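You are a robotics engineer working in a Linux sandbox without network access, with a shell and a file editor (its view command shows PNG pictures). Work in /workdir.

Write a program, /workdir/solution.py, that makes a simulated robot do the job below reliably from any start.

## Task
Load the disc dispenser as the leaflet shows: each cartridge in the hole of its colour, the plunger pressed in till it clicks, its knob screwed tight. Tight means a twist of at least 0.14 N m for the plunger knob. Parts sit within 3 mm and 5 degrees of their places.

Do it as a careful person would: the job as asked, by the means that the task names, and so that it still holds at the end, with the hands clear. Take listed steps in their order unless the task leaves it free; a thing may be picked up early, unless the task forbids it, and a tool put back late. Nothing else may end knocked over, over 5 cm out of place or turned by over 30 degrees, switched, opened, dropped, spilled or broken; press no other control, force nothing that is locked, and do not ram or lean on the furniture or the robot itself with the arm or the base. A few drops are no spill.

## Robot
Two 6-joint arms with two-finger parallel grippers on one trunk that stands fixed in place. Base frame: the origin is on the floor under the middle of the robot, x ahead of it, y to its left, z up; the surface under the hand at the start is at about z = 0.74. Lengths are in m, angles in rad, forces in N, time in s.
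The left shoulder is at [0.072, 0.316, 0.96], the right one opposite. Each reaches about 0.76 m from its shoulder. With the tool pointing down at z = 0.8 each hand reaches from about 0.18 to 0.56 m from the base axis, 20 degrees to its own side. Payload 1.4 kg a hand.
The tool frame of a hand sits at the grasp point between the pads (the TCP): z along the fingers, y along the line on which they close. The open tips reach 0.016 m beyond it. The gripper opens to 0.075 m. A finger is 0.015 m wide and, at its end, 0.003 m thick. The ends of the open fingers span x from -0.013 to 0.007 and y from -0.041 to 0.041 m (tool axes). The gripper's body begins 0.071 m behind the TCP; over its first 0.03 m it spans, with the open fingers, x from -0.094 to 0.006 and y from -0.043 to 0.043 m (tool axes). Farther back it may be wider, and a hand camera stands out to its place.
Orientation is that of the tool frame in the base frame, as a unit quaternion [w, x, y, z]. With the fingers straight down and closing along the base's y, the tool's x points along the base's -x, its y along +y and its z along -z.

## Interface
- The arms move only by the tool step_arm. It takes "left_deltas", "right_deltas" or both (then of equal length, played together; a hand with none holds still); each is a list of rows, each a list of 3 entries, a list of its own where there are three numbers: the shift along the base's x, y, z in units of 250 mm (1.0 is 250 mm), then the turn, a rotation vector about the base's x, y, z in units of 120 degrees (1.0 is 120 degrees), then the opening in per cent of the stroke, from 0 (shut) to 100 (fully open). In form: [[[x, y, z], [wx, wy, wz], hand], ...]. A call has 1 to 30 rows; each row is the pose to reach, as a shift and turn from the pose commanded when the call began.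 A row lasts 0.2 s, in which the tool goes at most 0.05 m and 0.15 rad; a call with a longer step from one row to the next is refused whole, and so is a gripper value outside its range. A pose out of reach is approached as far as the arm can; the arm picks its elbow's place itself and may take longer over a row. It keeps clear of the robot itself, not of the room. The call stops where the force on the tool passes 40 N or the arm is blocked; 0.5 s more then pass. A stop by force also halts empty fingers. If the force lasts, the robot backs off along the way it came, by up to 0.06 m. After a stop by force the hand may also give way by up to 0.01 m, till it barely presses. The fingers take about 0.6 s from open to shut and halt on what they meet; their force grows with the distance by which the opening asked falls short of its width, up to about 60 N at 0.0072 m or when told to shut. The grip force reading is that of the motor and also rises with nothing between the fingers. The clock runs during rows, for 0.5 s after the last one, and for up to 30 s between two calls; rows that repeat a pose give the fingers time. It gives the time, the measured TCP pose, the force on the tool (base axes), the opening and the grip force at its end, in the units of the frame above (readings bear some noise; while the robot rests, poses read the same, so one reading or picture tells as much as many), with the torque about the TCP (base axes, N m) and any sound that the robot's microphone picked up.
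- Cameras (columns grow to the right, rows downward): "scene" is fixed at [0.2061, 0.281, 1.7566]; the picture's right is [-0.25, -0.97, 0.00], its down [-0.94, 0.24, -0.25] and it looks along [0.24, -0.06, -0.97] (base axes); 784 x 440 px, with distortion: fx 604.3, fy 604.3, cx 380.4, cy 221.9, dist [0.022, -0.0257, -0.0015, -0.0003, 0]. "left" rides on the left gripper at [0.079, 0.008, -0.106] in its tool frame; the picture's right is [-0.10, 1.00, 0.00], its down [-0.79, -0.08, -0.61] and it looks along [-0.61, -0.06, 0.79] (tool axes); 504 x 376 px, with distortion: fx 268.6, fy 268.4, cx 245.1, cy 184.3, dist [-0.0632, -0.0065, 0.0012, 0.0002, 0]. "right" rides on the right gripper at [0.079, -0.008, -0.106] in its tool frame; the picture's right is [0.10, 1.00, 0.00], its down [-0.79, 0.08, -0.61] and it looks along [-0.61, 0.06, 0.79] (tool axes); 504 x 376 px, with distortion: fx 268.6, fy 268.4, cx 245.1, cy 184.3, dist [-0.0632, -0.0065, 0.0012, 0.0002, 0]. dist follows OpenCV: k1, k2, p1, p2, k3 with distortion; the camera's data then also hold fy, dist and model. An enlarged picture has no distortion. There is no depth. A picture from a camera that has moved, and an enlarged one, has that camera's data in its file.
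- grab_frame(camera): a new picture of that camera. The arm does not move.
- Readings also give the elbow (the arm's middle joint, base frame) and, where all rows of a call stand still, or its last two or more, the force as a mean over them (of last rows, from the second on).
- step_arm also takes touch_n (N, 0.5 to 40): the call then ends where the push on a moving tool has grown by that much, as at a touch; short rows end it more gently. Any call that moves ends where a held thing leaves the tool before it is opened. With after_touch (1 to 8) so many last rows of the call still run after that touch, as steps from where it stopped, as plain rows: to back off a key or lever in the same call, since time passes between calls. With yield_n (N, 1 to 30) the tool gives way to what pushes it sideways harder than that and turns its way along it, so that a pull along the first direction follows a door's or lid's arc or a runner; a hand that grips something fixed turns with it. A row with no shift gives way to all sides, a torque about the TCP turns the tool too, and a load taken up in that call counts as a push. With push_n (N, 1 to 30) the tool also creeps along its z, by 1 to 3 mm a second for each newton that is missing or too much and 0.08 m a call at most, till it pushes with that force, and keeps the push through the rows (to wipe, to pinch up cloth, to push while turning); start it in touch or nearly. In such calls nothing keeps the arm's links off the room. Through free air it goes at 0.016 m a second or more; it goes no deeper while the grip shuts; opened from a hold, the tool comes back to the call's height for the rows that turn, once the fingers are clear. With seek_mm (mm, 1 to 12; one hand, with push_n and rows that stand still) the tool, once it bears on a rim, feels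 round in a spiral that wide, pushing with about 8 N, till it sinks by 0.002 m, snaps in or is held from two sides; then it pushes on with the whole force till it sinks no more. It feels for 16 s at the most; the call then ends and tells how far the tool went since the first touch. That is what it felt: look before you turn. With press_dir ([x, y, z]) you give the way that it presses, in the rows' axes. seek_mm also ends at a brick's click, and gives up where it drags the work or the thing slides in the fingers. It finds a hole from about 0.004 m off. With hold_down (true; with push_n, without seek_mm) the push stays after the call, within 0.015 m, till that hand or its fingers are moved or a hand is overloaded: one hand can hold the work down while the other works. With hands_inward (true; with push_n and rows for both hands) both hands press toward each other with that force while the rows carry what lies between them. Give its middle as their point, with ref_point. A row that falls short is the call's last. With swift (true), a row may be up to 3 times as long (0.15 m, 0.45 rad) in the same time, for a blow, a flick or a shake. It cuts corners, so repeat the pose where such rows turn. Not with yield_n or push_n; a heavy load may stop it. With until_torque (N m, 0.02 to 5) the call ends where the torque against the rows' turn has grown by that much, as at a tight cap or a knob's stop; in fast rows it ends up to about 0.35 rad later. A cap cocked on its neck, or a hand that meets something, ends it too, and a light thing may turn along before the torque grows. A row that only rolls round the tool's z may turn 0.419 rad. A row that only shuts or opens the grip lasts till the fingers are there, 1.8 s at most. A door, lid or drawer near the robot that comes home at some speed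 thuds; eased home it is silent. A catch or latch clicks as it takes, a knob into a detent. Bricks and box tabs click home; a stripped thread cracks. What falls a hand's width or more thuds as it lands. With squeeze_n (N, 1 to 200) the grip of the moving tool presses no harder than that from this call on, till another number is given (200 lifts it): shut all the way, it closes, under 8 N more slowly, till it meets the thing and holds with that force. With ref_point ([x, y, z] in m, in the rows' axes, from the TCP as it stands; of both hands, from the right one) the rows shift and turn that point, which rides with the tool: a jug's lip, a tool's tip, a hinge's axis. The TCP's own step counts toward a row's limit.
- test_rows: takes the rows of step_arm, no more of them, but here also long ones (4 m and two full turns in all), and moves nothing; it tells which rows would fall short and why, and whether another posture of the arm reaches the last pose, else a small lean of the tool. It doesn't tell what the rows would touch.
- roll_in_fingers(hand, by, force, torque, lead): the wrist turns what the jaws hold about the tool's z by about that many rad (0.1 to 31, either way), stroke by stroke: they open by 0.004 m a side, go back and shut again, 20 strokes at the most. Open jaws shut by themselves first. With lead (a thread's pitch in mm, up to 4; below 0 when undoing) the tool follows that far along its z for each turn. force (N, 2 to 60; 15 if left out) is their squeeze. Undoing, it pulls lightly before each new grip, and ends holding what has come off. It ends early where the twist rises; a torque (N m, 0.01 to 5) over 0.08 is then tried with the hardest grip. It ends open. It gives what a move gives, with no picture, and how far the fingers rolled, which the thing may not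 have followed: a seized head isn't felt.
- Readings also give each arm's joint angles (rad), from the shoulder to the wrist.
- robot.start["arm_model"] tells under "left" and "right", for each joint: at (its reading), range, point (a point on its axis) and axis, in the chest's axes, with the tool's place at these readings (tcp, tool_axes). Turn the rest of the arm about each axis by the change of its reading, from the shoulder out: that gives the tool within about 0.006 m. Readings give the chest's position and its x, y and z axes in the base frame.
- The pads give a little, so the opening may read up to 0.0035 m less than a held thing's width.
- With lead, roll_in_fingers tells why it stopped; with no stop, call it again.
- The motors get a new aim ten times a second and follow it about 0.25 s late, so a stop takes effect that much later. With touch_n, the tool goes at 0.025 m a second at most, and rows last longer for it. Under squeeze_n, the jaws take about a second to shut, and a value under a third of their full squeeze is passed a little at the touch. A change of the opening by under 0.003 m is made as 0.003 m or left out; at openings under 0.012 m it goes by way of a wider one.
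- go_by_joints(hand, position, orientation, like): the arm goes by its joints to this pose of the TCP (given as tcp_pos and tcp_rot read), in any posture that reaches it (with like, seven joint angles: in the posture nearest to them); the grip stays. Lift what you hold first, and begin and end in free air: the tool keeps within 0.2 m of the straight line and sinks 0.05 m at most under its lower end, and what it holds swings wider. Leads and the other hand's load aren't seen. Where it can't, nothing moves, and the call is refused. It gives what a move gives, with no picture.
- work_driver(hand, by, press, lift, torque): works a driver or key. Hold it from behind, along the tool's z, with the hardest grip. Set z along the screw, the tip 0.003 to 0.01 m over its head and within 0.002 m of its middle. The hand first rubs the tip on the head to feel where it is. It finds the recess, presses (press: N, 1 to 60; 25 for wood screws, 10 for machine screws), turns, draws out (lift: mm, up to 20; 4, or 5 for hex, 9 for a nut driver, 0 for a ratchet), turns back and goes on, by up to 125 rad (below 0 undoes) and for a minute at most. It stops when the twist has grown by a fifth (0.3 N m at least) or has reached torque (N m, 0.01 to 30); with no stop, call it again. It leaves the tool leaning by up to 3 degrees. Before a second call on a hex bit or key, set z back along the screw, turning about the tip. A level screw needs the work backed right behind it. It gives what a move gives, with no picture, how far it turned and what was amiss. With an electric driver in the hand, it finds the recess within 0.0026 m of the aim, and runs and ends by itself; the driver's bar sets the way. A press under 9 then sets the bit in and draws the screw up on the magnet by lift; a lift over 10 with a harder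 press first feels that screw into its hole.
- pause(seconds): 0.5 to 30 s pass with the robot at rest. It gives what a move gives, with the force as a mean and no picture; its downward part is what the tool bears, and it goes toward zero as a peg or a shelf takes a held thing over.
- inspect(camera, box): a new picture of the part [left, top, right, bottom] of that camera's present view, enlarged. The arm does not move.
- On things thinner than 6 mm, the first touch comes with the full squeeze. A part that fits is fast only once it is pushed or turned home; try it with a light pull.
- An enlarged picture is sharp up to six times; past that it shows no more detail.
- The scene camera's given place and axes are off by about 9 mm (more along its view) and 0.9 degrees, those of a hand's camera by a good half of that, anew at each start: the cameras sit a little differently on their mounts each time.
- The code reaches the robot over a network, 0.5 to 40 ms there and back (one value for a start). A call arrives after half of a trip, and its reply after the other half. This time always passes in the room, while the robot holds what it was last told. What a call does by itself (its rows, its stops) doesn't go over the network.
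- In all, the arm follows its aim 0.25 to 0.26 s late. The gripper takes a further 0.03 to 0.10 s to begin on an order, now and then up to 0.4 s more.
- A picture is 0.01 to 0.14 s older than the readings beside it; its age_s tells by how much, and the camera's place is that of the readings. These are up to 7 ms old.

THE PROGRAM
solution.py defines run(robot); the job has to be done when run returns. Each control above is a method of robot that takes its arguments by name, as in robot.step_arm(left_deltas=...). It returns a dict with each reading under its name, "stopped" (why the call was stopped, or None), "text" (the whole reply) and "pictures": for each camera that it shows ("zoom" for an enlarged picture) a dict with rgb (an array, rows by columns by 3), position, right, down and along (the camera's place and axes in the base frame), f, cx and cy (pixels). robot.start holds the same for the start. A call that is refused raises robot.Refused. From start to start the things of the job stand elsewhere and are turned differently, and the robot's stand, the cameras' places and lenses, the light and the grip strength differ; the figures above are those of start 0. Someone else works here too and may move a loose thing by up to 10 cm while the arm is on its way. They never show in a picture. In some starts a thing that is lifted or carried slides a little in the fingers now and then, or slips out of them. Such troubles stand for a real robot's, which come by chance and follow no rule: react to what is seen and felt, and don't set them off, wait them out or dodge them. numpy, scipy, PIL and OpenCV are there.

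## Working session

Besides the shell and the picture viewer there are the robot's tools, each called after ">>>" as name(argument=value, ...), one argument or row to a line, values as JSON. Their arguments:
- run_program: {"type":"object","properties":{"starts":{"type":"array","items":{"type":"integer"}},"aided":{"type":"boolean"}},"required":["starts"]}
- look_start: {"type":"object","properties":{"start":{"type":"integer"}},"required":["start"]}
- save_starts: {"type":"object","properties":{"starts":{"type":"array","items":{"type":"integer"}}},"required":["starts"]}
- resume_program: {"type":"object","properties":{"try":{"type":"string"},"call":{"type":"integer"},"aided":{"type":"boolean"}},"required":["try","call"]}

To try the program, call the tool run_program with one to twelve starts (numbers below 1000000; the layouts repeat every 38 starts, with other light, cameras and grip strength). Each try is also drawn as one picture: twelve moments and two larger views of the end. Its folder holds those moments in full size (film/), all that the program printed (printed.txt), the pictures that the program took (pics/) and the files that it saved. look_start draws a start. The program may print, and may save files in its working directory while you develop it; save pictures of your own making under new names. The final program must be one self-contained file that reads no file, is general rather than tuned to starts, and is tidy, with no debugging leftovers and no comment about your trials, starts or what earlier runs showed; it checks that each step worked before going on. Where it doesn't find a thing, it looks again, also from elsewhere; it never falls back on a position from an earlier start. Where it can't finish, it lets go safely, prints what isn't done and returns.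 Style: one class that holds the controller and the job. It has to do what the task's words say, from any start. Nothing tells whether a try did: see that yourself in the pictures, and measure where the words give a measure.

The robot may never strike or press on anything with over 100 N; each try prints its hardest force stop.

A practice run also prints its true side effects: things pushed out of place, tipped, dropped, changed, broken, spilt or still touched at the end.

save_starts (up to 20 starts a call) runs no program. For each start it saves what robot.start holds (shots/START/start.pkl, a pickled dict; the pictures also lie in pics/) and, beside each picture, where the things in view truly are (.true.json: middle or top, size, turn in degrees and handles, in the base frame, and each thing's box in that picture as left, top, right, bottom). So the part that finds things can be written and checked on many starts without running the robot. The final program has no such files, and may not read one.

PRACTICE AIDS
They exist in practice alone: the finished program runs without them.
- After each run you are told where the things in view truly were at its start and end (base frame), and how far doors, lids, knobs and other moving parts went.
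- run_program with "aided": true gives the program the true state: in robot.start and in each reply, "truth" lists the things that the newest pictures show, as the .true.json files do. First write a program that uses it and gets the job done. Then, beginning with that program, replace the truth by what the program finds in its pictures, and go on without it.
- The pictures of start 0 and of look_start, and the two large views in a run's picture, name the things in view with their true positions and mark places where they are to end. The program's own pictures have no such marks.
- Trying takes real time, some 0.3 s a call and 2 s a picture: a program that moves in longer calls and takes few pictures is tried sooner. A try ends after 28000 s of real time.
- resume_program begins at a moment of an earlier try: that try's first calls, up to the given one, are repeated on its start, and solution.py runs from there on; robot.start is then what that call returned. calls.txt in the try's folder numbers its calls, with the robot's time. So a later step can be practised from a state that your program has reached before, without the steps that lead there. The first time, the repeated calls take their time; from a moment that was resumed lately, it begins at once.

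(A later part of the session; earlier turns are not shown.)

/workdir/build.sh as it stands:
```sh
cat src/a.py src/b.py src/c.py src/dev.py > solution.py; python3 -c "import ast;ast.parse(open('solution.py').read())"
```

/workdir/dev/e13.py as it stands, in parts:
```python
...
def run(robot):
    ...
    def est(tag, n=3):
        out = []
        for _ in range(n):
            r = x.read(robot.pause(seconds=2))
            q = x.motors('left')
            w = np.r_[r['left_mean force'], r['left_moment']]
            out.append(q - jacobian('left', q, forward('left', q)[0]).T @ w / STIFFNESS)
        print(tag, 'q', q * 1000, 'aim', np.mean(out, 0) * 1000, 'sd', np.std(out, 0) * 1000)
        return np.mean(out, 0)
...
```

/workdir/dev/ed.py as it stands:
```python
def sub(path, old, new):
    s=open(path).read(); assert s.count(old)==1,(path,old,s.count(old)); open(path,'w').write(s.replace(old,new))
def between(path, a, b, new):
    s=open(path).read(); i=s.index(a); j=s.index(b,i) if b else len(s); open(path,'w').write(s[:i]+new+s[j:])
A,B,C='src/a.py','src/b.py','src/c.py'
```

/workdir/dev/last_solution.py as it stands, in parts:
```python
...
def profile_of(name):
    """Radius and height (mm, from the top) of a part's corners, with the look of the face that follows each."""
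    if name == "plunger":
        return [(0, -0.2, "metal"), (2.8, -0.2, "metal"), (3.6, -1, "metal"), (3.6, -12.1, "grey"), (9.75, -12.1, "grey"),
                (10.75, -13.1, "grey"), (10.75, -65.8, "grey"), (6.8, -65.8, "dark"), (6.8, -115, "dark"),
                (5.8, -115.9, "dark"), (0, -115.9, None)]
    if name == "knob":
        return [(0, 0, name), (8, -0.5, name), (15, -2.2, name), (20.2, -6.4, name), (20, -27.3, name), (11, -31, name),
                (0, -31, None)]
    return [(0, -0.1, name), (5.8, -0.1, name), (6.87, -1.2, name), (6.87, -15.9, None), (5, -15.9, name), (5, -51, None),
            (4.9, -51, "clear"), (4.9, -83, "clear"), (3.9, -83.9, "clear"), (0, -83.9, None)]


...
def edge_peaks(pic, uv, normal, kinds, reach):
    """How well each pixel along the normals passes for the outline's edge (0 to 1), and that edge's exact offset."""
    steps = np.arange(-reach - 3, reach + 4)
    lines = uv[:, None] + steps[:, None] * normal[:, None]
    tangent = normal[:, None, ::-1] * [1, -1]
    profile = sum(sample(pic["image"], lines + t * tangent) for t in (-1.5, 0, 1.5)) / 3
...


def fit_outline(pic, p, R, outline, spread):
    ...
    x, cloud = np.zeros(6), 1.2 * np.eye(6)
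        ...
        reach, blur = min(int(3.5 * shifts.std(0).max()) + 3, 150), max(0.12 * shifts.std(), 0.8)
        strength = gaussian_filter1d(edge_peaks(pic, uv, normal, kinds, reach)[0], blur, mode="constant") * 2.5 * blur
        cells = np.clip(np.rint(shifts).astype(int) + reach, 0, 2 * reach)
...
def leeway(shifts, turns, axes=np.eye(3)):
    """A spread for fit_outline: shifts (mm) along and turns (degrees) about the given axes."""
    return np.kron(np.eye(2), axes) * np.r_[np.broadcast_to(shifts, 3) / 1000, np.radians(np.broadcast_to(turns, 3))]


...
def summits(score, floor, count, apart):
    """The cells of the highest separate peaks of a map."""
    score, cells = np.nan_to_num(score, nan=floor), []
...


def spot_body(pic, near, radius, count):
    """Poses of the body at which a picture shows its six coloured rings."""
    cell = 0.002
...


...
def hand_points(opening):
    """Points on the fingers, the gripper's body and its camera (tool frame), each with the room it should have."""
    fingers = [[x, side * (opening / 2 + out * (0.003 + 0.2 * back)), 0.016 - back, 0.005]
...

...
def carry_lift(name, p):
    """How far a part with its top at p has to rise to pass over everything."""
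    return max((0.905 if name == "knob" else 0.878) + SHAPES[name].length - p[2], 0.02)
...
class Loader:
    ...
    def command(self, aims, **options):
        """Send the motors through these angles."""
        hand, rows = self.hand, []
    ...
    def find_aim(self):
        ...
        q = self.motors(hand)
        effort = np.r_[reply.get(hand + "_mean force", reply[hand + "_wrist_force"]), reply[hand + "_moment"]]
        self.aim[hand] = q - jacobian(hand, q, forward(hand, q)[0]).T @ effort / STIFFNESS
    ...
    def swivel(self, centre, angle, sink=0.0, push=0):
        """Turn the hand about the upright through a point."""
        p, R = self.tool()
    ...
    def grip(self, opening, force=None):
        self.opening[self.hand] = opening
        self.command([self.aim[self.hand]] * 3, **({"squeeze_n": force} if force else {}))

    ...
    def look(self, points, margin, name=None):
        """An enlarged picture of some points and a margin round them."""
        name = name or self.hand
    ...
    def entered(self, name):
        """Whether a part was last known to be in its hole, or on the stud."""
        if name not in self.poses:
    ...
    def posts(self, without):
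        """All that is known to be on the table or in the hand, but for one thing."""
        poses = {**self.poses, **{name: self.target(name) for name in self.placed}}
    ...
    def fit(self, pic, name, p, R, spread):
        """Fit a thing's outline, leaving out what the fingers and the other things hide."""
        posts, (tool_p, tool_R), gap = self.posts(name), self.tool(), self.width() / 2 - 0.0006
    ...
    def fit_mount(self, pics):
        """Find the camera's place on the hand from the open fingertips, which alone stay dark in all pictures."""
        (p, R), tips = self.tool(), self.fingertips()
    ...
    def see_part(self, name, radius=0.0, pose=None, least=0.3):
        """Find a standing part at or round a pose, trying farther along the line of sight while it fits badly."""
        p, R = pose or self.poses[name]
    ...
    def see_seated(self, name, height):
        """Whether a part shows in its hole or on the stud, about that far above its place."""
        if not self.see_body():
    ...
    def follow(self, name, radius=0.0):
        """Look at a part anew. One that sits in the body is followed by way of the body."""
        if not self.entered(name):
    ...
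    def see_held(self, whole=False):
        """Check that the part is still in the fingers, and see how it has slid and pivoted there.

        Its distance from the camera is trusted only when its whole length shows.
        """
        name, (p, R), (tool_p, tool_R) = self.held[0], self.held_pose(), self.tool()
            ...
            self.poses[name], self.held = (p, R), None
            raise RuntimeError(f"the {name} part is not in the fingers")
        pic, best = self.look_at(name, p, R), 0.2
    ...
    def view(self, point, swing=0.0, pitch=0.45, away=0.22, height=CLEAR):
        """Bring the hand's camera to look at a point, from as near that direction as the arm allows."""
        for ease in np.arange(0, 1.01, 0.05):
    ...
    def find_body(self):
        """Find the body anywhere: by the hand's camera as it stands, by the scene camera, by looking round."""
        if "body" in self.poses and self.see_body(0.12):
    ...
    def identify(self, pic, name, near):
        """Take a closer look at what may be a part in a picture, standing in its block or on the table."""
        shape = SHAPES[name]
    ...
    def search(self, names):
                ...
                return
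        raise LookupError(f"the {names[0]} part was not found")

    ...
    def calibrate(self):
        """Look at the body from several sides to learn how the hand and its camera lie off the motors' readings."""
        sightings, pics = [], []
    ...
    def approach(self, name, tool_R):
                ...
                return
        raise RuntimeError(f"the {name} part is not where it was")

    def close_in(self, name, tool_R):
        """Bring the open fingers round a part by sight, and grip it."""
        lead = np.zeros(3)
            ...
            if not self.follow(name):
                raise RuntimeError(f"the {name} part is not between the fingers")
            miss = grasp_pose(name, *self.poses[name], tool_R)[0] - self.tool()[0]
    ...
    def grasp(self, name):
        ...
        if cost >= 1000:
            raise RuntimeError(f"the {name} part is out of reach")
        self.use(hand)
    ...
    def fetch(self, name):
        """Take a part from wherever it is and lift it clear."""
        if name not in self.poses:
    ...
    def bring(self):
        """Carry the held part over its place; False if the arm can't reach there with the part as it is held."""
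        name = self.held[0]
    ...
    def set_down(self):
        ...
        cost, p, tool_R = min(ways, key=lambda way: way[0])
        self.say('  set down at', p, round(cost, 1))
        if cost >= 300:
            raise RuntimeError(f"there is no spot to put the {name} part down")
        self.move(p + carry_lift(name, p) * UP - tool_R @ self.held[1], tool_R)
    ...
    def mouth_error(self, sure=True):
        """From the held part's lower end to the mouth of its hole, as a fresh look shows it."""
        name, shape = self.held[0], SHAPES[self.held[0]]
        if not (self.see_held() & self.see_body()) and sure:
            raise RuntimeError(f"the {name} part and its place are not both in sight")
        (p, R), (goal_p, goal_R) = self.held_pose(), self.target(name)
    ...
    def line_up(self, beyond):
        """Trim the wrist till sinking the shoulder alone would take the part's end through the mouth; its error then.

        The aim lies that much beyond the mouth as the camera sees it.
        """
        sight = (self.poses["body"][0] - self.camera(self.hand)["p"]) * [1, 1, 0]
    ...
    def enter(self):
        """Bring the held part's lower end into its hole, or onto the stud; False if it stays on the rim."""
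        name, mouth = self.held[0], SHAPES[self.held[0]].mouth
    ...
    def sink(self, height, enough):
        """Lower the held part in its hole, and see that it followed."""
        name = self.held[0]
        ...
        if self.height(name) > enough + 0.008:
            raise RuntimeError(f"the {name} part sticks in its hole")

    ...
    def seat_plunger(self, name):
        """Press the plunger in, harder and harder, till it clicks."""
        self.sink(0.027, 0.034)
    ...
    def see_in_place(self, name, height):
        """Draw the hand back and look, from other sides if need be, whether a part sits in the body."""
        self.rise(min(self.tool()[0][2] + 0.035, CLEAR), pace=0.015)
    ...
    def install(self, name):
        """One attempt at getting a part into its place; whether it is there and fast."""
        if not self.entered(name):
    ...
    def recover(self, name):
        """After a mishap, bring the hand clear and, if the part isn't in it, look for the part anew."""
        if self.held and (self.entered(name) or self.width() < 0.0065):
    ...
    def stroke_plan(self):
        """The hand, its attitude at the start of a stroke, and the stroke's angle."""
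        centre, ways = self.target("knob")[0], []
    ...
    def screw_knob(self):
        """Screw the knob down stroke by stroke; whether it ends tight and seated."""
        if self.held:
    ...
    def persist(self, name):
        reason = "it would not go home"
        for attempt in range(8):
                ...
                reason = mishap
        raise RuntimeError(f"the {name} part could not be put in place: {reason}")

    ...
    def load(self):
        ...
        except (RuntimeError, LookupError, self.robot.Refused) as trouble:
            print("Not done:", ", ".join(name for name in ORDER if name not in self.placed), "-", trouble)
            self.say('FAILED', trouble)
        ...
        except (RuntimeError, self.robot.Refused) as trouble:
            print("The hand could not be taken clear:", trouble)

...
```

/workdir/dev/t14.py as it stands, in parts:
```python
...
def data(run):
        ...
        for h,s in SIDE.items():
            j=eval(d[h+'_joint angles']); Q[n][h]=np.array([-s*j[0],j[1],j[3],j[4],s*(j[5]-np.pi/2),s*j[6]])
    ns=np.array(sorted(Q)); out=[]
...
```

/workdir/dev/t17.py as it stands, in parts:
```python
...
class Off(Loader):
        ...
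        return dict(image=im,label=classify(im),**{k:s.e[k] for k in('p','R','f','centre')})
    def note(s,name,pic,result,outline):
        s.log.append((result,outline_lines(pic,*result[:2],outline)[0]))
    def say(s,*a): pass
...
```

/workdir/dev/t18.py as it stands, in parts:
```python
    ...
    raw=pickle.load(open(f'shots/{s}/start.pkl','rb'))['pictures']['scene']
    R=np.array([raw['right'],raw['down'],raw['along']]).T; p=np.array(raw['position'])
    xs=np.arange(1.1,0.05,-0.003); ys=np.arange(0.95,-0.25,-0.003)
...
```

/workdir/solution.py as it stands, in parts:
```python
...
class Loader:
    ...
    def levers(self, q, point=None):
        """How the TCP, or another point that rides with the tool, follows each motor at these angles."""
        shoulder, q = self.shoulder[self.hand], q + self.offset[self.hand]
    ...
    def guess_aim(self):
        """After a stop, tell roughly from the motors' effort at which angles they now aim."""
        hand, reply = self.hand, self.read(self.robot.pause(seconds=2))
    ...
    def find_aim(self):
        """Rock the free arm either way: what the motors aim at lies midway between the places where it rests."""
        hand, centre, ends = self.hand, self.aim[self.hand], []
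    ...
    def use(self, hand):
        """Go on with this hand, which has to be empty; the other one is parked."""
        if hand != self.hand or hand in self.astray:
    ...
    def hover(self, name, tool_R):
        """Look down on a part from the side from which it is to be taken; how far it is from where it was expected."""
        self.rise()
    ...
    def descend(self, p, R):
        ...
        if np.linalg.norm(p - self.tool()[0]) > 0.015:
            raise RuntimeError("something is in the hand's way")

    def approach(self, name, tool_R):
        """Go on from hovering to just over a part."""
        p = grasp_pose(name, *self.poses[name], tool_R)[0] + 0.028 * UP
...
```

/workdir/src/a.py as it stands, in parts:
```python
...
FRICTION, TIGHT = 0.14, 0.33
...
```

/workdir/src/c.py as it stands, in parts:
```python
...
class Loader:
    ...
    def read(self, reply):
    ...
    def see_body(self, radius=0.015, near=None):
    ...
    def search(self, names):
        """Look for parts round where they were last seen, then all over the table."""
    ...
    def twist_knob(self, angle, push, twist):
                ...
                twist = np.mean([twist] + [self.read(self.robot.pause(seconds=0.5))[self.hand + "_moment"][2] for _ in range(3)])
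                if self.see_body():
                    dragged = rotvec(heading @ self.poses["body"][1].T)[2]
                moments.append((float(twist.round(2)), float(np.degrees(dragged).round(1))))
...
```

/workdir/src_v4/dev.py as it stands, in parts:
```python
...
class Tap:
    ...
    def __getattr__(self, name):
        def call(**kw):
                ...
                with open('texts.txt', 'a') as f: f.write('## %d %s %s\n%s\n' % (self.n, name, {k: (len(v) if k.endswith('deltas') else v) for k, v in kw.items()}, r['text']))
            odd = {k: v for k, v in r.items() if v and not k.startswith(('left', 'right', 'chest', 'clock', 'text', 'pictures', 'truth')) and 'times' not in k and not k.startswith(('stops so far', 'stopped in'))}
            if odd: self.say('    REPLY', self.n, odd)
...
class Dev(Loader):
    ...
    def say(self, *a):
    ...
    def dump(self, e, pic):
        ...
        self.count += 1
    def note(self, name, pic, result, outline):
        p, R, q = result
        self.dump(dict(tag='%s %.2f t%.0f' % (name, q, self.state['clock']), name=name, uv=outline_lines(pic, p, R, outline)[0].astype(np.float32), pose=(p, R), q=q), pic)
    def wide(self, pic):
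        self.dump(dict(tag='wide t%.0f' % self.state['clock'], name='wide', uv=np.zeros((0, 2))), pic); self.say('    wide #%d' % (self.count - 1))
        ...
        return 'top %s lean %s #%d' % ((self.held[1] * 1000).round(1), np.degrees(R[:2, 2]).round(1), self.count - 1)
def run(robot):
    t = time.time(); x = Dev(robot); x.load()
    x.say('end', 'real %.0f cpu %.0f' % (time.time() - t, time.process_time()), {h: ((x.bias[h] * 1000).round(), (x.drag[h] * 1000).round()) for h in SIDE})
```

```bash
cd /workdir && python3 - <<'E'
exec(open('dev/ed.py').read())
sub(C,'''                if self.see_body():
                    dragged =''','''                seating = seating or twist > FRICTION + 0.02
                if self.see_body():
                    dragged =''')
E
cat > dev/t19.py <<'E'
import glob,re,sys
import numpy as np
for f in sorted(glob.glob('runs/'+sys.argv[1]+'_start*/say.txt')):
    last=None; out=[]; name=None; nplan={}; dives={}
    for l in open(f):
        m=re.match(r'\s*\d+ (\w+) plan',l)
        if m: name=m[1]; last=None; nplan[name]=nplan.get(name,0)+1
        if 'dived' in l: dives[name]=dives.get(name,0)+1
        m=re.search(r'top \[(.*?)\] lean \[(.*?)\]',l)
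        if m:
            v=np.array(m[1].split(),float)
            if last is not None and np.linalg.norm(v-last)>1.5: out.append((name,l.split()[1],(v-last).round(1).tolist()))
            last=v
        if 'MISHAP' in l or 'AGAIN' in l or 'FAILED' in l or ('REPLY' in l and 'snap' not in l): out.append(l.strip()[:150])
    print(f.split('/')[1],out,'replans',[k for k,v in nplan.items() if v>1],'dives',{k:v for k,v in dives.items() if v>2})
E
python3 dev/t19.py '02[34]'
```

```text
023_start0 ["379     REPLY 393 {'stopped': 'stopped in row 5 (left hand): the arm was blocked; the commanded pose is now the measured one'}"] replans [] dives {}
023_start10 ['408   MISHAP the knob part is out of reach call 379', '414   MISHAP the knob part is out of reach call 384', '418   MISHAP the knob part is out of reach call 388', '421   MISHAP the knob part is out of reach call 392', '424   MISHAP the knob part is out of reach call 396', '427   MISHAP the knob part is out of reach call 400', '431   MISHAP the knob part is out of reach call 404', '434   MISHAP the knob part is out of reach call 408', '434 FAILED the knob part could not be put in place: the knob part is out of reach'] replans ['knob'] dives {}
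023_start11 [] replans [] dives {}
023_start14 [('yellow', 'over', [0.9, -0.1, 1.5]), "406     REPLY 393 {'stopped': 'stopped in row 10 (right hand): the force on the tool passed its limit at 44 N (the readings are from after the stop); ", '411   MISHAP stopped in row 10 (right hand): the force on the tool passed its limit at 44 N (the readings are from after the stop); the commanded pose'] replans ['knob'] dives {}
023_start15 ['452   AGAIN knob'] replans [] dives {}
023_start16 [] replans [] dives {}
023_start17 [] replans [] dives {}
023_start18 ["373     REPLY 392 {'stopped': 'stopped in row 5 (left hand): the arm was blocked; the commanded pose is now the measured one'}", "378     REPLY 394 {'stopped': 'stopped in row 8 (left hand): the arm was blocked; the commanded pose is now the measured one'}", "383     REPLY 396 {'stopped': 'stopped in row 8 (left hand): the arm was blocked; the commanded pose is now the measured one'}"] replans [] dives {'knob': 4}
023_start19 [] replans [] dives {}
023_start20 [('green', 'over', [0.9, -0.1, 1.2]), '222   MISHAP the purple part is not where it was call 204'] replans ['purple'] dives {}
023_start21 [] replans [] dives {}
023_start5 ['387   MISHAP the knob part is out of reach call 377'] replans ['knob'] dives {}
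024_start10 [] replans [] dives {}
024_start14 [] replans [] dives {}
024_start15 [] replans ['plunger', 'knob'] dives {}
024_start22 [] replans [] dives {}
024_start23 [] replans [] dives {}
024_start24 ["409     REPLY 381 {'stopped': 'stopped in row 5 (right hand): the arm was blocked; the commanded pose is now the measured one'}"] replans [] dives {'orange': 3}
024_start25 [('red', 'sunk', [1.6, 0.0, 2.4]), "405     REPLY 406 {'stopped': 'stopped in row 5 (right hand): the arm was blocked; the commanded pose is now the measured one'}", "410     REPLY 408 {'stopped': 'stopped in row 8 (right hand): the arm was blocked; the commanded pose is now the measured one'}", "415     REPLY 410 {'stopped': 'stopped in row 8 (right hand): the arm was blocked; the commanded pose is now the measured one'}"] replans [] dives {'plunger': 6}
024_start26 [] replans ['green', 'red', 'purple'] dives {}
024_start27 [] replans [] dives {}
024_start28 ["0     REPLY 1 {'stopped': 'stopped in row 16 (left hand): the arm was blocked (forearm on something outside); the commanded pose is now the measured o", '6 FAILED stopped in row 16 (left hand): the arm was blocked (forearm on something outside); the commanded pose is now the measured one', "8     REPLY 4 {'stopped': 'stopped in row 3 (left hand): the arm was blocked (forearm on something outside); the commanded pose is now the measured on"] replans [] dives {}
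024_start31 ["389     REPLY 358 {'stopped': 'stopped in row 5 (right hand): the arm was blocked; the commanded pose is now the measured one'}", "394     REPLY 360 {'stopped': 'stopped in row 8 (right hand): the arm was blocked; the commanded pose is now the measured one'}"] replans ['plunger'] dives {}
024_start32 [] replans [] dives {}
```

```bash
cd /workdir && grep -n -A40 "plunger plan" runs/024_start25/say.txt | cut -c1-170 | head -48; head -12 runs/024_start26/say.txt | cut -c1-200; grep "plan" runs/024_start26/say.txt;  grep -B3 -A8 "MISHAP" runs/023_start20/say.txt | cut -c1-170
```

```text
69: 336 plunger plan 2.4 right 55
70- 356   gripped 0 [1.1 1.2 0.8] 0.0206
71- 360   lifted top [-21.8  -0.1  -7.6] lean [2.  0.5] #414
72- 367   over top [-21.9  -0.1  -7.4] lean [ 0.1 -0. ] #416
73- 371     trim 0 [ 0.8  0.9 -7.4] [2.3 2.1 2.2] top [-22.    0.   -7.3] lean [ 0.1 -0.6] #420
74- 373     trim 1 [-1.7 -1.3 -9.7] [-0.2 -0.1 -0.1] top [-22.    0.   -7.3] lean [-0.4 -1. ] #422
75- 374   dived 0.3 8.0 [-0.1  0.2  2.2] top [-22.    0.1  -7.3] lean [ 0.6 -0.1] #424
76- 376   dived 0.3 12.0 [-0.1  0.3  2.3] top [-22.    0.1  -7.3] lean [ 0.6 -0.1] #426
77- 378   dived 0.3 15.0 [-0.1  0.3  2.3] top [-22.    0.1  -7.3] lean [ 0.6 -0. ] #428
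78- 382     trim 0 [1.4 3.2 1.1] [1.6 3.3 2.2] top [-22.    0.1  -7.2] lean [0.5 0.5] #430
79- 384     trim 1 [ 1.4  2.1 -3.6] [2.4 3.  2.5] top [-22.    0.1  -7.2] lean [0.4 0.1] #432
80- 386     trim 2 [ 0.2  0.6 -5.4] [1.3 1.6 1.4] top [-22.    0.1  -7.2] lean [ 0.2 -0.2] #434
81- 388     trim 3 [-1.1 -0.6 -7. ] [0.1 0.3 0.2] top [-22.    0.1  -7.1] lean [-0.1 -0.5] #436
82- 390   dived 1.0 8.0 [-1.9 -1.2  0.2] top [-22.    0.1  -7.1] lean [ 0.3 -0. ] #438
83- 391   dived 1.0 12.0 [-2.  -1.3  0.3] top [-22.    0.1  -7.1] lean [ 0.2 -0. ] #440
84- 395     trim 0 [-0.2  0.1 -3.5] [0.4 0.6 0.5] top [-22.1   0.2  -7.1] lean [0.3 0.1] #442
85- 397   dived -1.0 8.0 [1.3 1.4 5.6] top [-22.    0.2  -7.2] lean [0.9 0.6] #444
86- 399   sunk 26.4 top [-22.    0.1  -7.1] lean [ 0.2 -0. ] #446
87- 402   sunk 7.4 top [-22.    0.1  -7.2] lean [-0.1 -0. ] #448
88- 405     REPLY 406 {'stopped': 'stopped in row 5 (right hand): the arm was blocked; the commanded pose is now the measured one'}
89- 410     REPLY 408 {'stopped': 'stopped in row 8 (right hand): the arm was blocked; the commanded pose is now the measured one'}
90- 415     REPLY 410 {'stopped': 'stopped in row 8 (right hand): the arm was blocked; the commanded pose is now the measured one'}
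91- 420     REPLY 412 {'stopped': 'stopped in row 9 (right hand): the arm was blocked; the commanded pose is now the measured one', 'heard': 'snap'}
92- 425   pressed 21 snap
93- 430   placed -0.1
94- 430 knob plan 4.7 left 25
95- 444   aim off by right [ -9.  20.  24. -24. -29.   9.] [[-26. -45.  43. -41. -36. -39.]]
96- 459   gripped 0 [ 0.3 -0.2  0.8] 0.0389
97- 465   lifted top [-7.7 -0.2 -7.4] lean [0.4 0.1] #461
98- 470   over top [-7.6 -0.3 -7.4] lean [ 0.2 -0. ] #464
99- 474     trim 0 [ 1.8 -1.5 -2.3] [ 2.2 -1.6  0.6] top [-7.6 -0.3 -7.4] lean [0.2 0. ] #470
100- 476     trim 1 [ 0.3 -0.8 -8. ] [ 1.2 -1.2  0.4] top [-7.7 -0.3 -7.4] lean [ 0.3 -0. ] #473
101- 478     trim 2 [ 0.8  1.4 -8.1] [1.8 0.9 0.3] top [-7.7 -0.2 -7.4] lean [0.4 0.7] #476
102- 480     trim 3 [-0.5  1.9 -8.4] [ 0.4  1.5 -0.1] top [-7.7 -0.2 -7.4] lean [0.1 0.6] #479
103- 482     trim 4 [-1.2  0.2 -8.4] [-0.3 -0.2 -0. ] top [-7.7 -0.3 -7.4] lean [-0.  0.] #482
104- 483   dived 0.3 8.0 [-0.3  0.   5.4] top [-7.1 -0.3 -7.5] lean [-0.6  0.2] #485
105- 490   placed 5.8
106- 490 strokes left 2.2 35.0
107- 507   gripped 3 [ 0.5 -1.2  4.8] 0.0385
108- 507   body [0.5359 0.098  0.8259] -71.0
109- 528   stroke 9 [0.07, 0.11, 0.06, 0.06, 0.1, 0.05, 0.06, 0.08, 0.07, 0.03] call 490
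   9   aim off by left [-9. -9.  1. 18.  0. -4.] [[-16. -39.  46. -60. -37. -41.]]
  18   aim off by right [ 2.  3.  1. -1.  1.  1.] [[-24. -50.  48. -44. -40. -39.]]
  39 cal right 5 [ 0.   0.2  0.2  0.8 -0.6  4. ] [4.  4.7 0.7] res 1.2 0.51 body [ 0.5399 -0.064   0.8258]
  62 cal left 5 [ 0.   0.4  0.1 -1.7 -2.6  0.9] [-6.7  8.4  1.6] res 1.4 0.54 body [ 0.5332 -0.0694  0.824 ]
  67     wide #22
  76     wide #86
  88     wide #119
  88 green plan 1.3 right 50
  91 green plan 1.4 right 50
 102   gripped 0 [1.6 0.2 0. ] 0.0127
 107   lifted top [-8.8  0.2 -0.2] lean [-0.2  0.1] #128
 113   over top [-8.9  0.2 -0.2] lean [-0.3 -0.1] #130
  88 green plan 1.3 right 50
  91 green plan 1.4 right 50
 129 yellow plan 2.2 right 50
 172 red plan 1.9 right 55
 177 red plan 2.3 right 55
 218 purple plan 1.0 right 45
 223 purple plan 1.3 right 50
 264 orange plan 1.6 left 45
 310 blue plan 0.9 left 45
 355 plunger plan 0.8 right 35
 410 knob plan 0.6 right 30
 213   sunk 0.8 top [-5.  -0.1 -3.9] lean [-0.  -0.1] #171
 216   placed 0.1
 216 purple plan 0.2 right 30
 222   MISHAP the purple part is not where it was call 204
 226     wide #177
 226 purple plan 0.2 right 30
 237   gripped 0 [-0.4 -0.8 -0.2] 0.0127
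 241   lifted top [-4.8 -0.1 -3.4] lean [-0.6 -1.4] #187
 248   over top [-4.9 -0.1 -3.4] lean [-0.2 -0.1] #189
 253     trim 0 [-0.9  0.3 -6.5] [0.9 0.2 0.2] top [-4.9 -0.1 -3.4] lean [-0.3 -0.2] #193
 254   dived 0.3 8.0 [-0.9  0.2  0.7] top [-4.9 -0.  -3.4] lean [ 0.9 -0.2] #195
 256   dived 0.3 12.0 [ 0.6 -0.  11.4] top [-4.8 -0.1 -3.4] lean [ 1.5 -0.3] #197
```

```bash
cd /workdir && cp -r src src_v5 && cat > src/a.py <<'E'
"""Load the disc dispenser: six cartridges by colour, the plunger till it clicks, and its knob screwed tight.

The arms are soft and lie off their readings, so each hand is first calibrated by looking at the dispenser's body.
From then on the hand's camera steers each grip and insertion: outlines of the parts are fitted to enlarged pictures,
and a held part and its hole are measured from the same viewpoint.

A pose is a pair (p, R) in the base frame: the TCP or the middle of a thing's top, and its axes as columns.
"""
from collections import namedtuple
from contextlib import suppress
from itertools import chain, product

import cv2
import numpy as np
from scipy.ndimage import gaussian_filter1d
from scipy.optimize import least_squares
from scipy.spatial.transform import Rotation

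# The robot
UP = np.array([0.0, 0.0, 1.0])
DOWN = np.diag([-1.0, 1.0, -1.0])  # the tool's axes with the fingers straight down
SIDE = {"left": 1, "right": -1}
SHOULDER = {hand: np.array([0.06, 0.3 * side, 0.96]) for hand, side in SIDE.items()}
WRIST = np.array([0.044, 0.0, 0.1663])  # from the wrist to the TCP, in tool axes
PAD = np.array([-0.002, 0.0, 0.004])  # from the TCP to where a part is pinched
TIP = np.array([0.005, 0.0, 0.0158])  # from the TCP to between the fingertips
STROKE = 0.075
STIFFNESS = np.array([80.0, 80.0, 80.0, 10.0, 10.0, 10.0])  # N m per rad
JOINT_LOW = np.array([-2.0, -1.2, 0.8, -1.47, -1.42, -1.98])
JOINT_HIGH = np.array([2.0, 1.95, 2.9, 1.47, 1.42, 1.98])

# The bench
TABLE, TOP = 0.740, 0.825  # heights of the table and of the body's top
CLEAR = 0.94  # the height at which the empty hand travels
LOOKOUTS = [(0.48, 0.22), (0.5, 0.0), (0.5, -0.22), (0.62, -0.1), (0.34, -0.1),
            (0.34, 0.15), (0.62, 0.2), (0.6, -0.36), (0.4, -0.42), (0.45, 0.34)]

# The dispenser
HUES = {"red": 0, "orange": 21, "yellow": 47, "green": 135, "knob": 189, "blue": 219, "purple": 276}
LABEL = {name: i for i, name in enumerate(HUES)}
RINGS = ["red", "yellow", "green", "blue", "orange", "purple"]  # anticlockwise round the body
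ORDER = ["green", "yellow", "red", "purple", "orange", "blue", "plunger", "knob"]  # as on the leaflet
# A part is held "hold" below its top, which stands at "standing" as supplied and belongs "seat" above the body's top.
# Its lower end meets the hole or the stud when it is "mouth" above that place.
Shape = namedtuple("Shape", "length radius hold opening squeeze standing seat mouth")
SHAPES = {colour: Shape(0.084, 0.007, 0.008, 0.028, 35, 0.829, 0.029, 0.055) for colour in RINGS}
SHAPES["plunger"] = Shape(0.116, 0.011, 0.022, 0.036, 55, 0.861, 0.066, 0.050)
SHAPES["knob"] = Shape(0.031, 0.0202, 0.012, 0.060, 35, 0.771, 0.086, 0.011)
LEAD = 0.00125  # of the knob's thread
FRICTION = 0.14  # N m that the wrist's own friction may add to the twist read
TIGHT = 0.33  # N m read, which leaves well over the 0.14 asked for


# Geometry

def turn(vector):
    return Rotation.from_rotvec(vector).as_matrix()


def rotvec(matrix):
    return Rotation.from_matrix(matrix).as_rotvec()


def about(axis, angle):
    """The rotation about x, y or z (0, 1, 2)."""
    c, s = np.cos(angle), np.sin(angle)
    i, j = (axis + 1) % 3, (axis + 2) % 3
    matrix = np.eye(3)
    matrix[i, i], matrix[i, j], matrix[j, i], matrix[j, j] = c, -s, s, c
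    return matrix


def level(R):
    return about(2, np.arctan2(R[1, 0], R[0, 0]))


def bearing(origin, point):
    return np.arctan2(point[1] - origin[1], point[0] - origin[0])


def swivelled(p, R, centre, angle):
    return centre + about(2, angle) @ (p - centre), about(2, angle) @ R


def attitude(yaw, pitch):
    """The tool's axes with the fingers raised from straight down by pitch, toward the direction yaw."""
    return about(2, yaw) @ about(1, -pitch) @ DOWN


def forward(shoulder, q):
    """The tool's pose at these joint angles."""
    plane, hang = about(2, q[0]), about(1, q[1] + q[2] + q[3] - np.pi)
    wrist = (np.array([0.02, 0, 0]) + about(1, q[1]) @ [0, 0, 0.264]
             + about(1, q[1] + q[2] - np.pi / 2) @ [0.245, 0, 0.06] + hang @ [0, 0, -0.074])
    R = plane @ hang @ about(0, q[4]) @ about(2, q[5]) @ DOWN
    return shoulder + plane @ wrist + R @ WRIST, R


def inverse(shoulder, p, R):
    """Joint angles for a tool pose. The elbow stays bent, as the arm is unsteady when stretched out."""
    wrist = p - R @ WRIST - shoulder
    yaw = np.arctan2(wrist[1], wrist[0])
    M = about(2, -yaw) @ R @ DOWN
    hang, lean, roll = np.arctan2(M[0, 2], M[2, 2]), -np.arcsin(M[1, 2]), np.arctan2(M[1, 0], M[1, 1])
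    r, z = np.hypot(*wrist[:2]) - 0.02 + 0.074 * np.sin(hang), wrist[2] + 0.074 * np.cos(hang)
    upper, fore = 0.264, np.hypot(0.245, 0.06)
    bend = np.arccos(np.clip((r * r + z * z - upper ** 2 - fore ** 2) / (2 * upper * fore), -1, 0.88))
    lift = np.arctan2(r, z) - np.arctan2(fore * np.sin(bend), upper + fore * np.cos(bend))
    elbow = bend + np.arctan2(0.06, 0.245)
    return np.array([yaw, lift, elbow, hang + np.pi - lift - elbow, lean, roll])


# Pictures

def project(pic, points):
    local = (np.asarray(points) - pic["p"]) @ pic["R"]
    return local[..., :2] / np.maximum(local[..., 2:], 1e-3) * pic["f"] + pic["centre"]


def ray(pic, uv):
    flat = (np.asarray(uv, float) - pic["centre"]) / pic["f"]
    return np.concatenate([flat, np.ones_like(flat[..., :1])], -1) @ pic["R"].T


def sample(image, uv, outside=np.nan, how=cv2.INTER_LINEAR):
    return cv2.remap(image, np.ascontiguousarray(uv, np.float32), None, how, borderValue=(outside,) * 3)


def classify(image):
    """The LABEL of each pixel's colour; -1 where it has none of them."""
    hsv = cv2.cvtColor(np.ascontiguousarray(image, np.float32), cv2.COLOR_RGB2HSV)
    apart = np.abs((np.arange(361)[:, None] - np.array(list(HUES.values())) + 180) % 360 - 180)
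    table = np.where(apart.min(1) < 25, apart.argmin(1), -1)
    label = table[hsv[..., 0].astype(int)]
    vividness = np.minimum(hsv[..., 1] / 0.27, hsv[..., 1] * hsv[..., 2] / 16)
    return np.where(vividness > np.where(label == LABEL["knob"], 0.6, 1), label, -1)


def develop(raw, p, R):
    """A picture freed of grain and colour cast, with its colour labels and its camera."""
    image = cv2.GaussianBlur(raw["rgb"].astype(np.float32), (0, 0), 0.7)
    pixels = image[::4, ::4].reshape(-1, 3)
    grey = pixels[(pixels.min(1) > 0.8 * pixels.max(1)) & (pixels.min(1) > 40)]
    if len(grey):
        image /= np.median(grey / grey.mean(1, keepdims=True), 0)
    return {"image": image, "label": classify(image), "p": p, "R": R, "f": raw["f"],
            "centre": np.array([raw["cx"], raw["cy"]])}


E
cat > src/b.py <<'E'
# Outlines: lists of (rows of point, tangent and outward direction; the look of the face inside)

def rim(radius, z, angles, centre=(0, 0)):
    """Outline rows for a circle about an upright axis."""
    out = np.c_[np.cos(angles), np.sin(angles), np.zeros(len(angles))]
    return np.hstack([out * radius + [*centre, z], np.cross(UP, out), out])


def hole_place(colour):
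    angle = RINGS.index(colour) * np.pi / 3
    return 0.033 * np.array([np.cos(angle), np.sin(angle), 0])


def profile_of(name):
    """Radius and height (mm, from the top) of a part's corners, with the look of the face that follows each."""
    if name == "plunger":
        return [(0, -0.2, "metal"), (2.8, -0.2, "metal"), (3.6, -1, "metal"), (3.6, -12.1, "grey"),
                (9.75, -12.1, "grey"), (10.75, -13.1, "grey"), (10.75, -65.8, "grey"), (6.8, -65.8, "dark"),
                (6.8, -115, "dark"), (5.8, -115.9, "dark"), (0, -115.9, None)]
    if name == "knob":
        return [(0, 0, name), (8, -0.5, name), (15, -2.2, name), (20.2, -6.4, name), (20, -27.3, name),
                (11, -31, name), (0, -31, None)]
    return [(0, -0.1, name), (5.8, -0.1, name), (6.87, -1.2, name), (6.87, -15.9, None), (5, -15.9, name),
            (5, -51, None), (4.9, -51, "clear"), (4.9, -83, "clear"), (3.9, -83.9, "clear"), (0, -83.9, None)]


def silhouette(profile, eye):
    """The outline of a turned part as seen from the eye, both in the part's own frame."""
    corners = np.array([corner[:2] for corner in profile]) / 1000
    runs = np.diff(corners, axis=0)
    normals = runs[:, ::-1] * [-1, 1] / np.linalg.norm(runs, axis=1, keepdims=True)
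    toward, away = np.arctan2(eye[1], eye[0]), np.hypot(eye[0], eye[1])
    limits = (normals * (corners[:-1] - [0, eye[2]])).sum(1)
    pieces = []
    for i, (_, _, kind) in enumerate(profile[:-1]):
        if kind is None:
            continue
        if abs(limits[i]) < abs(normals[i, 0]) * away:  # the two lines along which the sight grazes this face
            count = int(np.linalg.norm(runs[i]) / 0.0015)
            spots = corners[i] + (np.arange(count)[:, None] + 0.5) / max(count, 1) * runs[i]
            for side in (-1, 1):
                angle = toward + side * np.arccos(limits[i] / (normals[i, 0] * away))
                axes = np.array([[np.cos(angle), np.sin(angle), 0], UP])
                directions = np.tile(np.r_[runs[i] @ axes, normals[i] @ axes], (count, 1))
                pieces.append((np.hstack([spots @ axes, directions]), kind))
        if i + 1 < len(runs) and runs[i] @ normals[i + 1] > 0:  # the arc of a corner that shows only one of its faces
            angles = np.arange(0, 2 * np.pi, 0.001 / corners[i + 1, 0])
            facing = normals[i:i + 2, :1] * away * np.cos(angles) > limits[i:i + 2, None]
            arc = rim(*corners[i + 1], toward + angles[facing[0] != facing[1]])
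            mean = normals[i] + normals[i + 1]
            arc[:, 6:] = arc[:, 6:] * mean[0] + UP * mean[1]
            pieces.append((arc, kind))
    shown = []
    for piece, kind in pieces:
        sight = piece[:, None, :3] + (eye - piece[:, None, :3]) * np.linspace(0.004, 0.2, 30)[:, None]
        radius = np.interp(-sight[..., 2], -corners[:, 1], corners[:, 0], 0, 0)
        shown.append((piece[(np.hypot(sight[..., 0], sight[..., 1]) > radius - 0.0002).all(1)], kind))
    return shown


def outline_of(name, eye):
    if name == "body":
        angles = np.linspace(0, 2 * np.pi, 40, endpoint=False)
        return [(rim(0.0123, 0, angles, hole_place(colour)[:2]), colour) for colour in RINGS]
    return silhouette(profile_of(name), eye)


def outline_lines(pic, name, p, R, hidden):
    """Where a thing's outline shows in a picture, its outward normals, how it follows the pose, and its looks."""
    pieces = outline_of(name, R.T @ (pic["p"] - p))
    model = np.vstack([piece for piece, _ in pieces])
    kinds = np.repeat([kind for _, kind in pieces], [len(piece) for piece, _ in pieces])
    points = p + model[:, :3] @ R.T
    uv = project(pic, points)
    along = project(pic, points + 1e-4 * model[:, 3:6] @ R.T) - uv
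    normal = along[:, ::-1] * [1, -1] / (np.linalg.norm(along, axis=1, keepdims=True) + 1e-12)
    normal *= np.sign(((project(pic, points + 1e-4 * model[:, 6:] @ R.T) - uv) * normal).sum(1))[:, None]
    moves = [*np.eye(3), *[np.cross(e, points - p) for e in np.eye(3)]]
    J = np.array([((project(pic, points + 1e-5 * m) - uv) * normal).sum(1) / 1e-5 for m in moves]).T
    shown = ((uv > 3) & (uv < np.subtract(pic["label"].shape[::-1], 4))).all(1) & ~hidden(points)
    return uv[shown], normal[shown], J[shown], kinds[shown]


def edge_peaks(pic, uv, normal, kinds, reach):
    """How well each pixel along the normals passes for the outline's edge (0 to 1), and that edge's exact offset."""
    steps = np.arange(-reach - 3, reach + 4)
    lines = uv[:, None] + steps[:, None] * normal[:, None]
    tangent = normal[:, None, ::-1] * [1, -1]
    profile = sum(sample(pic["image"], lines + t * tangent) for t in (-1.5, 0, 1.5)) / 3
    slope = np.nan_to_num(np.linalg.norm(profile[:, 3:-1] - profile[:, 1:-3], axis=-1))
    before, peak, after = slope[:, :-2], slope[:, 1:-1], slope[:, 2:]
    inner, outer = np.nan_to_num(profile[:, :-6]), np.nan_to_num(profile[:, 6:])
    colour = np.array([LABEL.get(kind, -1) for kind in kinds])[:, None]
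    inside, outside = classify(inner), classify(outer)
    fits = (inside == colour) & ((outside != colour) | (colour < 0))
    fits &= ~np.isin(kinds, ["grey", "dark"])[:, None] | (inner.sum(-1) < outer.sum(-1))
    alien = (inside >= 0) & (inside != colour) & (kinds != "clear")[:, None] | (outside == colour) & (colour >= 0)
    faint = np.where(np.isin(kinds, ["clear", "knob"]), 3.0, 8.0)[:, None]
    strength = peak ** 2 / (peak ** 2 + faint ** 2) * (peak >= before) * (peak > after)
    offset = steps[3:-3] + 0.5 * (after - before) / np.maximum(2 * peak - before - after, 1e-6)
    return strength * np.select([fits, alien], [1, 0.1], 0.4), offset


def fit_outline(pic, name, p, R, spread, hidden):
    """The pose near (p, R) at which a thing's outline lies on a picture's edges, and the share of it that does.

    The columns of spread are the shifts and turns by which the pose may well be off. A shrinking cloud of
    trial poses finds the edges; least squares then settle the outline on them.
    """
    def pose(x):
        return p + spread[:3] @ x, turn(spread[3:] @ x) @ R

    noise = np.random.default_rng(0).standard_normal((3000, 6))
    noise[0] = 0
    x, cloud = np.zeros(6), 1.2 * np.eye(6)
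    for _ in range(5):
        uv, normal, J, kinds = outline_lines(pic, name, *pose(x), hidden)
        if len(uv) < 12:
            return p, R, 0.0
        steps = noise @ cloud
        shifts = steps @ (J @ spread).T
        reach, blur = min(int(3.5 * shifts.std(0).max()) + 3, 150), max(0.12 * shifts.std(), 0.8)
        strength = 2.5 * blur * gaussian_filter1d(edge_peaks(pic, uv, normal, kinds, reach)[0], blur, mode="constant")
        cells = np.clip(np.rint(shifts).astype(int) + reach, 0, 2 * reach)
        score = np.minimum(strength, 1)[np.arange(len(uv)), cells].mean(1) - 0.004 * ((x + steps) ** 2).sum(1)
        best = steps[np.argsort(-score)[:40]]
        x = x + best[0]
        cloud = 0.7 * np.linalg.cholesky((best - best[0]).T @ (best - best[0]) / len(best) + 1e-6 * np.eye(6)).T
    for _ in range(3):
        uv, normal, J, kinds = outline_lines(pic, name, *pose(x), hidden)
        if len(uv) < 12:
            return p, R, 0.0
        strength, offset = edge_peaks(pic, uv, normal, kinds, 4)
        nearest = np.arange(len(uv)), (strength * np.exp(-offset.clip(-9, 9) ** 2 / 6)).argmax(1)
        strength, offset = strength[nearest], offset[nearest].clip(-9, 9)
        miss = offset
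        for _ in range(4):
            weight = np.sqrt(strength / (1 + (miss / 0.6) ** 2))
            rows = np.vstack([J @ spread * weight[:, None], np.eye(6)])
            step = np.linalg.lstsq(rows, np.r_[offset * weight, -x], rcond=None)[0]
            miss = offset - J @ spread @ step
        x = x + step
    return *pose(x), float(np.sum(strength * (np.abs(miss) < 1)) / max(len(uv), 40))


def leeway(shifts, turns, axes=np.eye(3)):
    """A spread for fit_outline: shifts (mm) along and turns (degrees) about the given axes."""
    return np.kron(np.eye(2), axes) * np.r_[np.divide(shifts, 1000), np.radians(turns)]


# Rough searches in a picture

def plan_grid(near, radius, cell):
    """A level grid of points round a place."""
    ticks = np.arange(-int(radius / cell), int(radius / cell) + 1) * cell
    return np.stack(np.broadcast_arrays(near[0] + ticks, near[1] + ticks[:, None], near[2]), -1)


def summits(score, floor, count, apart):
    """The cells of the highest separate peaks of a map."""
    score, cells = np.nan_to_num(score, nan=floor), []
    while len(cells) < count and score.max() > floor:
        row, column = np.unravel_index(score.argmax(), score.shape)
        cells.append((row, column))
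        score[max(row - apart, 0):row + apart, max(column - apart, 0):column + apart] = floor
    return cells


def spot_upright(pic, name, near, radius, count):
    """Poses of an upright part at which a picture shows a patch of its colour and build."""
    shape, cell = SHAPES[name], 0.001 if radius < 0.05 else 0.002
    grid = plan_grid(near, radius, cell)
    side = np.cross(UP, grid - pic["p"])
    side *= shape.radius / np.linalg.norm(side, axis=-1, keepdims=True)
    if name == "plunger":
        likeness = -np.log(pic["image"].mean(2) + 10) - (pic["label"] >= 0)
        depths = [0.016, 0.03, 0.045, 0.06, 0.073, 0.078]
    else:
        likeness = (pic["label"] == LABEL[name]).astype(float)
        depths = np.linspace(0.002, min(shape.length - 0.008, 0.045), 5)
    likeness = cv2.GaussianBlur(likeness.astype(np.float32), (0, 0), 1)
    left, *inside, right = [np.mean([sample(likeness, project(pic, grid - UP * z + side * s)) for z in depths], 0)
                            for s in (-1.4, -0.45, 0.45, 1.4)]
    beyond = sample(likeness, project(pic, grid + 1.4 * np.cross(side, UP) + 0.003 * UP))
    score = np.mean(inside, 0) - 0.75 * np.maximum(left, right) - 0.25 * beyond
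    return [(grid[i], np.eye(3)) for i in summits(score, 0.1, count, int(0.015 / cell))]


def spot_body(pic, near, radius, count):
    """Poses of the body at which a picture shows its six coloured rings."""
    cell = 0.002
    grid = plan_grid(near, radius + 0.05, cell)
    label = sample(pic["label"].astype(np.float32), project(pic, grid), -1, cv2.INTER_NEAREST)
    spread = np.hypot(*np.meshgrid(*[np.arange(-9, 10) * cell] * 2))
    ring, surround = (spread < 0.013) & (spread > 0.007), (spread < 0.018) & (spread > 0.014)
    kernel = (ring / ring.sum() - 0.7 * surround / surround.sum()).astype(np.float32)
    cover = [cv2.filter2D((label == LABEL[colour]).astype(np.float32), -1, kernel) for colour in RINGS]
    cover = np.clip(cover, 0, 0.7) / 0.7 / len(RINGS)
    best, heading = np.zeros(label.shape), np.zeros(label.shape)
    for yaw in np.radians(np.arange(0, 360, 5)):
        shifts = [np.round(about(2, yaw) @ hole_place(colour) / cell).astype(int) for colour in RINGS]
        score = sum(np.roll(c, (-s[1], -s[0]), (0, 1)) for c, s in zip(cover, shifts))
        heading[score > best] = yaw
        best = np.maximum(best, score)
    return [(grid[i], about(2, heading[i])) for i in summits(best, 0.15, count, 6)]


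def spot_tips(grey, expected):
    """Where the two dark fingers end, near the pixels at which they are expected; None if that isn't plain."""
    tips = []
    for u, v in expected.astype(int):
        left, top = max(u - 70, 0), max(v - 70, 0)
        window = grey[top:v + 80, left:u + 70]
        dark = window < (np.percentile(window[-30:], 10) + np.median(window[:30])) / 2
        _, patches = cv2.connectedComponents(dark.astype(np.uint8))
        rows, columns = np.nonzero(patches == 1 + np.bincount(patches[-1], minlength=2)[1:].argmax())
        if not len(rows) or rows.min() == 0:
            return None
        tips.append([left + columns[rows < rows.min() + 4].mean(), top + rows.min() - 0.5])
    return np.array(tips)


# Room for the hand

def hand_points(opening):
    """Points on the fingers, the gripper's body and its camera (tool frame), each with the room it should have."""
    fingers = [[x, side * (opening / 2 + out * (0.003 + 0.2 * back)), 0.016 - back, 0.005]
               for back in np.linspace(0, 0.08, 11) for x in np.linspace(-0.007 - back, 0.006, 2 + int(back / 0.012))
               for side in (-1, 1) for out in (0, 1)]
    housing = [[x, y, -0.071, 0.015] for x in np.linspace(-0.094, 0.006, 6) for y in np.linspace(-0.043, 0.043, 5)]
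    camera = [[x, y, z, 0.025] for x in (0.04, 0.07, 0.1) for y in (-0.02, 0, 0.02) for z in (-0.13, -0.1)]
    return np.array(fingers + housing + camera)


def posts_of(name, p, R):
    """A thing as a few upright posts: x, y, radius, bottom, top."""
    if name == "body":
        return [[*p[:2], 0.054, TABLE, p[2]]]
    shape, slant = SHAPES[name], np.hypot(*R[:2, 2])
    if name == "plunger" and slant < 0.1:
        return [[*p[:2], radius, p[2] - low, p[2] - high]
                for radius, low, high in [(0.004, 0.011, 0), (0.011, 0.066, 0.011), (0.007, 0.116, 0.066)]]
    ends, bulge = p - np.linspace(0, shape.length, 2 + int(8 * slant))[:, None] * R[:, 2], shape.radius * slant
    return [[*(a + b)[:2] / 2, shape.radius, min(a[2], b[2]) - bulge, max(a[2], b[2]) + bulge]
            for a, b in zip(ends, ends[1:])]


def clearance(points, posts):
    """How far points are from the table and from the posts; negative inside them."""
    aside = np.linalg.norm(points[..., None, :2] - posts[:, :2], axis=-1) - posts[:, 2]
    beyond = np.maximum(points[..., None, 2] - posts[:, 4], posts[:, 3] - points[..., None, 2])
    apart = np.hypot(np.maximum(aside, 0), np.maximum(beyond, 0)) + np.minimum(np.maximum(aside, beyond), 0)
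    return np.minimum(apart.min(-1, initial=1), points[..., 2] - TABLE)


def grasp_point(name, p, R, tool_R):
    """Where the TCP is when it holds a part at that pose."""
    return p - R[:, 2] * SHAPES[name].hold - tool_R @ PAD


def carry_lift(name, p):
    """How far a part with its top at p has to rise to pass over everything."""
    return max((0.905 if name == "knob" else 0.878) + SHAPES[name].length - p[2], 0.02)


def backed_off(p, R, point):
    """The TCP's place near p, at the same height, from which the hand's camera has a point well in view."""
    inward = np.r_[R[:2, 0], 0]
    return p + inward * max((point - p) @ R[:, 0] - 0.03, 0) / (inward @ inward)


E
cat > src/c.py <<'E'
class Loader:
    """Controls one arm at a time, self.hand, and does the job with it. A step that goes wrong raises RuntimeError."""

    def __init__(self, robot):
        self.robot = robot
        self.state = dict(robot.start)  # the latest readings
        self.lens = robot.start["pictures"]
        self.hand = "left"
        self.aim = {hand: self.motors(hand) for hand in SIDE}  # the angles to which the motors were last sent
        self.astray = set(SIDE)  # the hands whose aim is known only roughly
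        self.opening = {hand: STROKE for hand in SIDE}
        self.drag = {hand: np.array([6, 22, 14, 12, 11, 12]) / 1000 for hand in SIDE}  # by which joints trail their aim
        self.bias = {hand: np.zeros(6) for hand in SIDE}  # by which they sag below it
        self.offset = {hand: np.zeros(6) for hand in SIDE}  # by which they lie off their readings
        self.shoulder = dict(SHOULDER)
        self.mount = {}  # each camera's pose in its tool's frame
        for hand in SIDE:
            (p, R), raw = self.tool(hand), self.lens[hand]
            axes = np.array([raw["right"], raw["down"], raw["along"]]).T
            self.mount[hand] = R.T @ (raw["position"] - p), turn(rotvec(R.T @ axes))
        self.calibrated, self.parked = [], set()
        self.poses = {}  # where the body and the parts were last seen
        self.stands = {}  # the bit of block under each part, as a post
        self.placed = []
        self.held = None  # the held part's name, and its pose in the tool's frame
        self.heard = ""

    # Moving an arm

    def read(self, reply):
        self.state.update(reply)
        self.heard += reply.get("heard") or ""
        return reply

    def width(self):
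        return self.state[self.hand + "_width"]

    def motors(self, hand=None):
        hand = hand or self.hand
        j, side = self.state[hand + "_joint angles"], SIDE[hand]
        return np.array([-side * j[0], j[1], j[3], j[4], side * (j[5] - np.pi / 2), side * j[6]])

    def tool(self, hand=None):
        hand = hand or self.hand
        return forward(self.shoulder[hand], self.motors(hand) + self.offset[hand])

    def angles(self, p, R, hand=None):
        """The motors' angles for a tool pose."""
        hand = hand or self.hand
        return inverse(self.shoulder[hand], p, R) - self.offset[hand]

    def levers(self, q, point=None):
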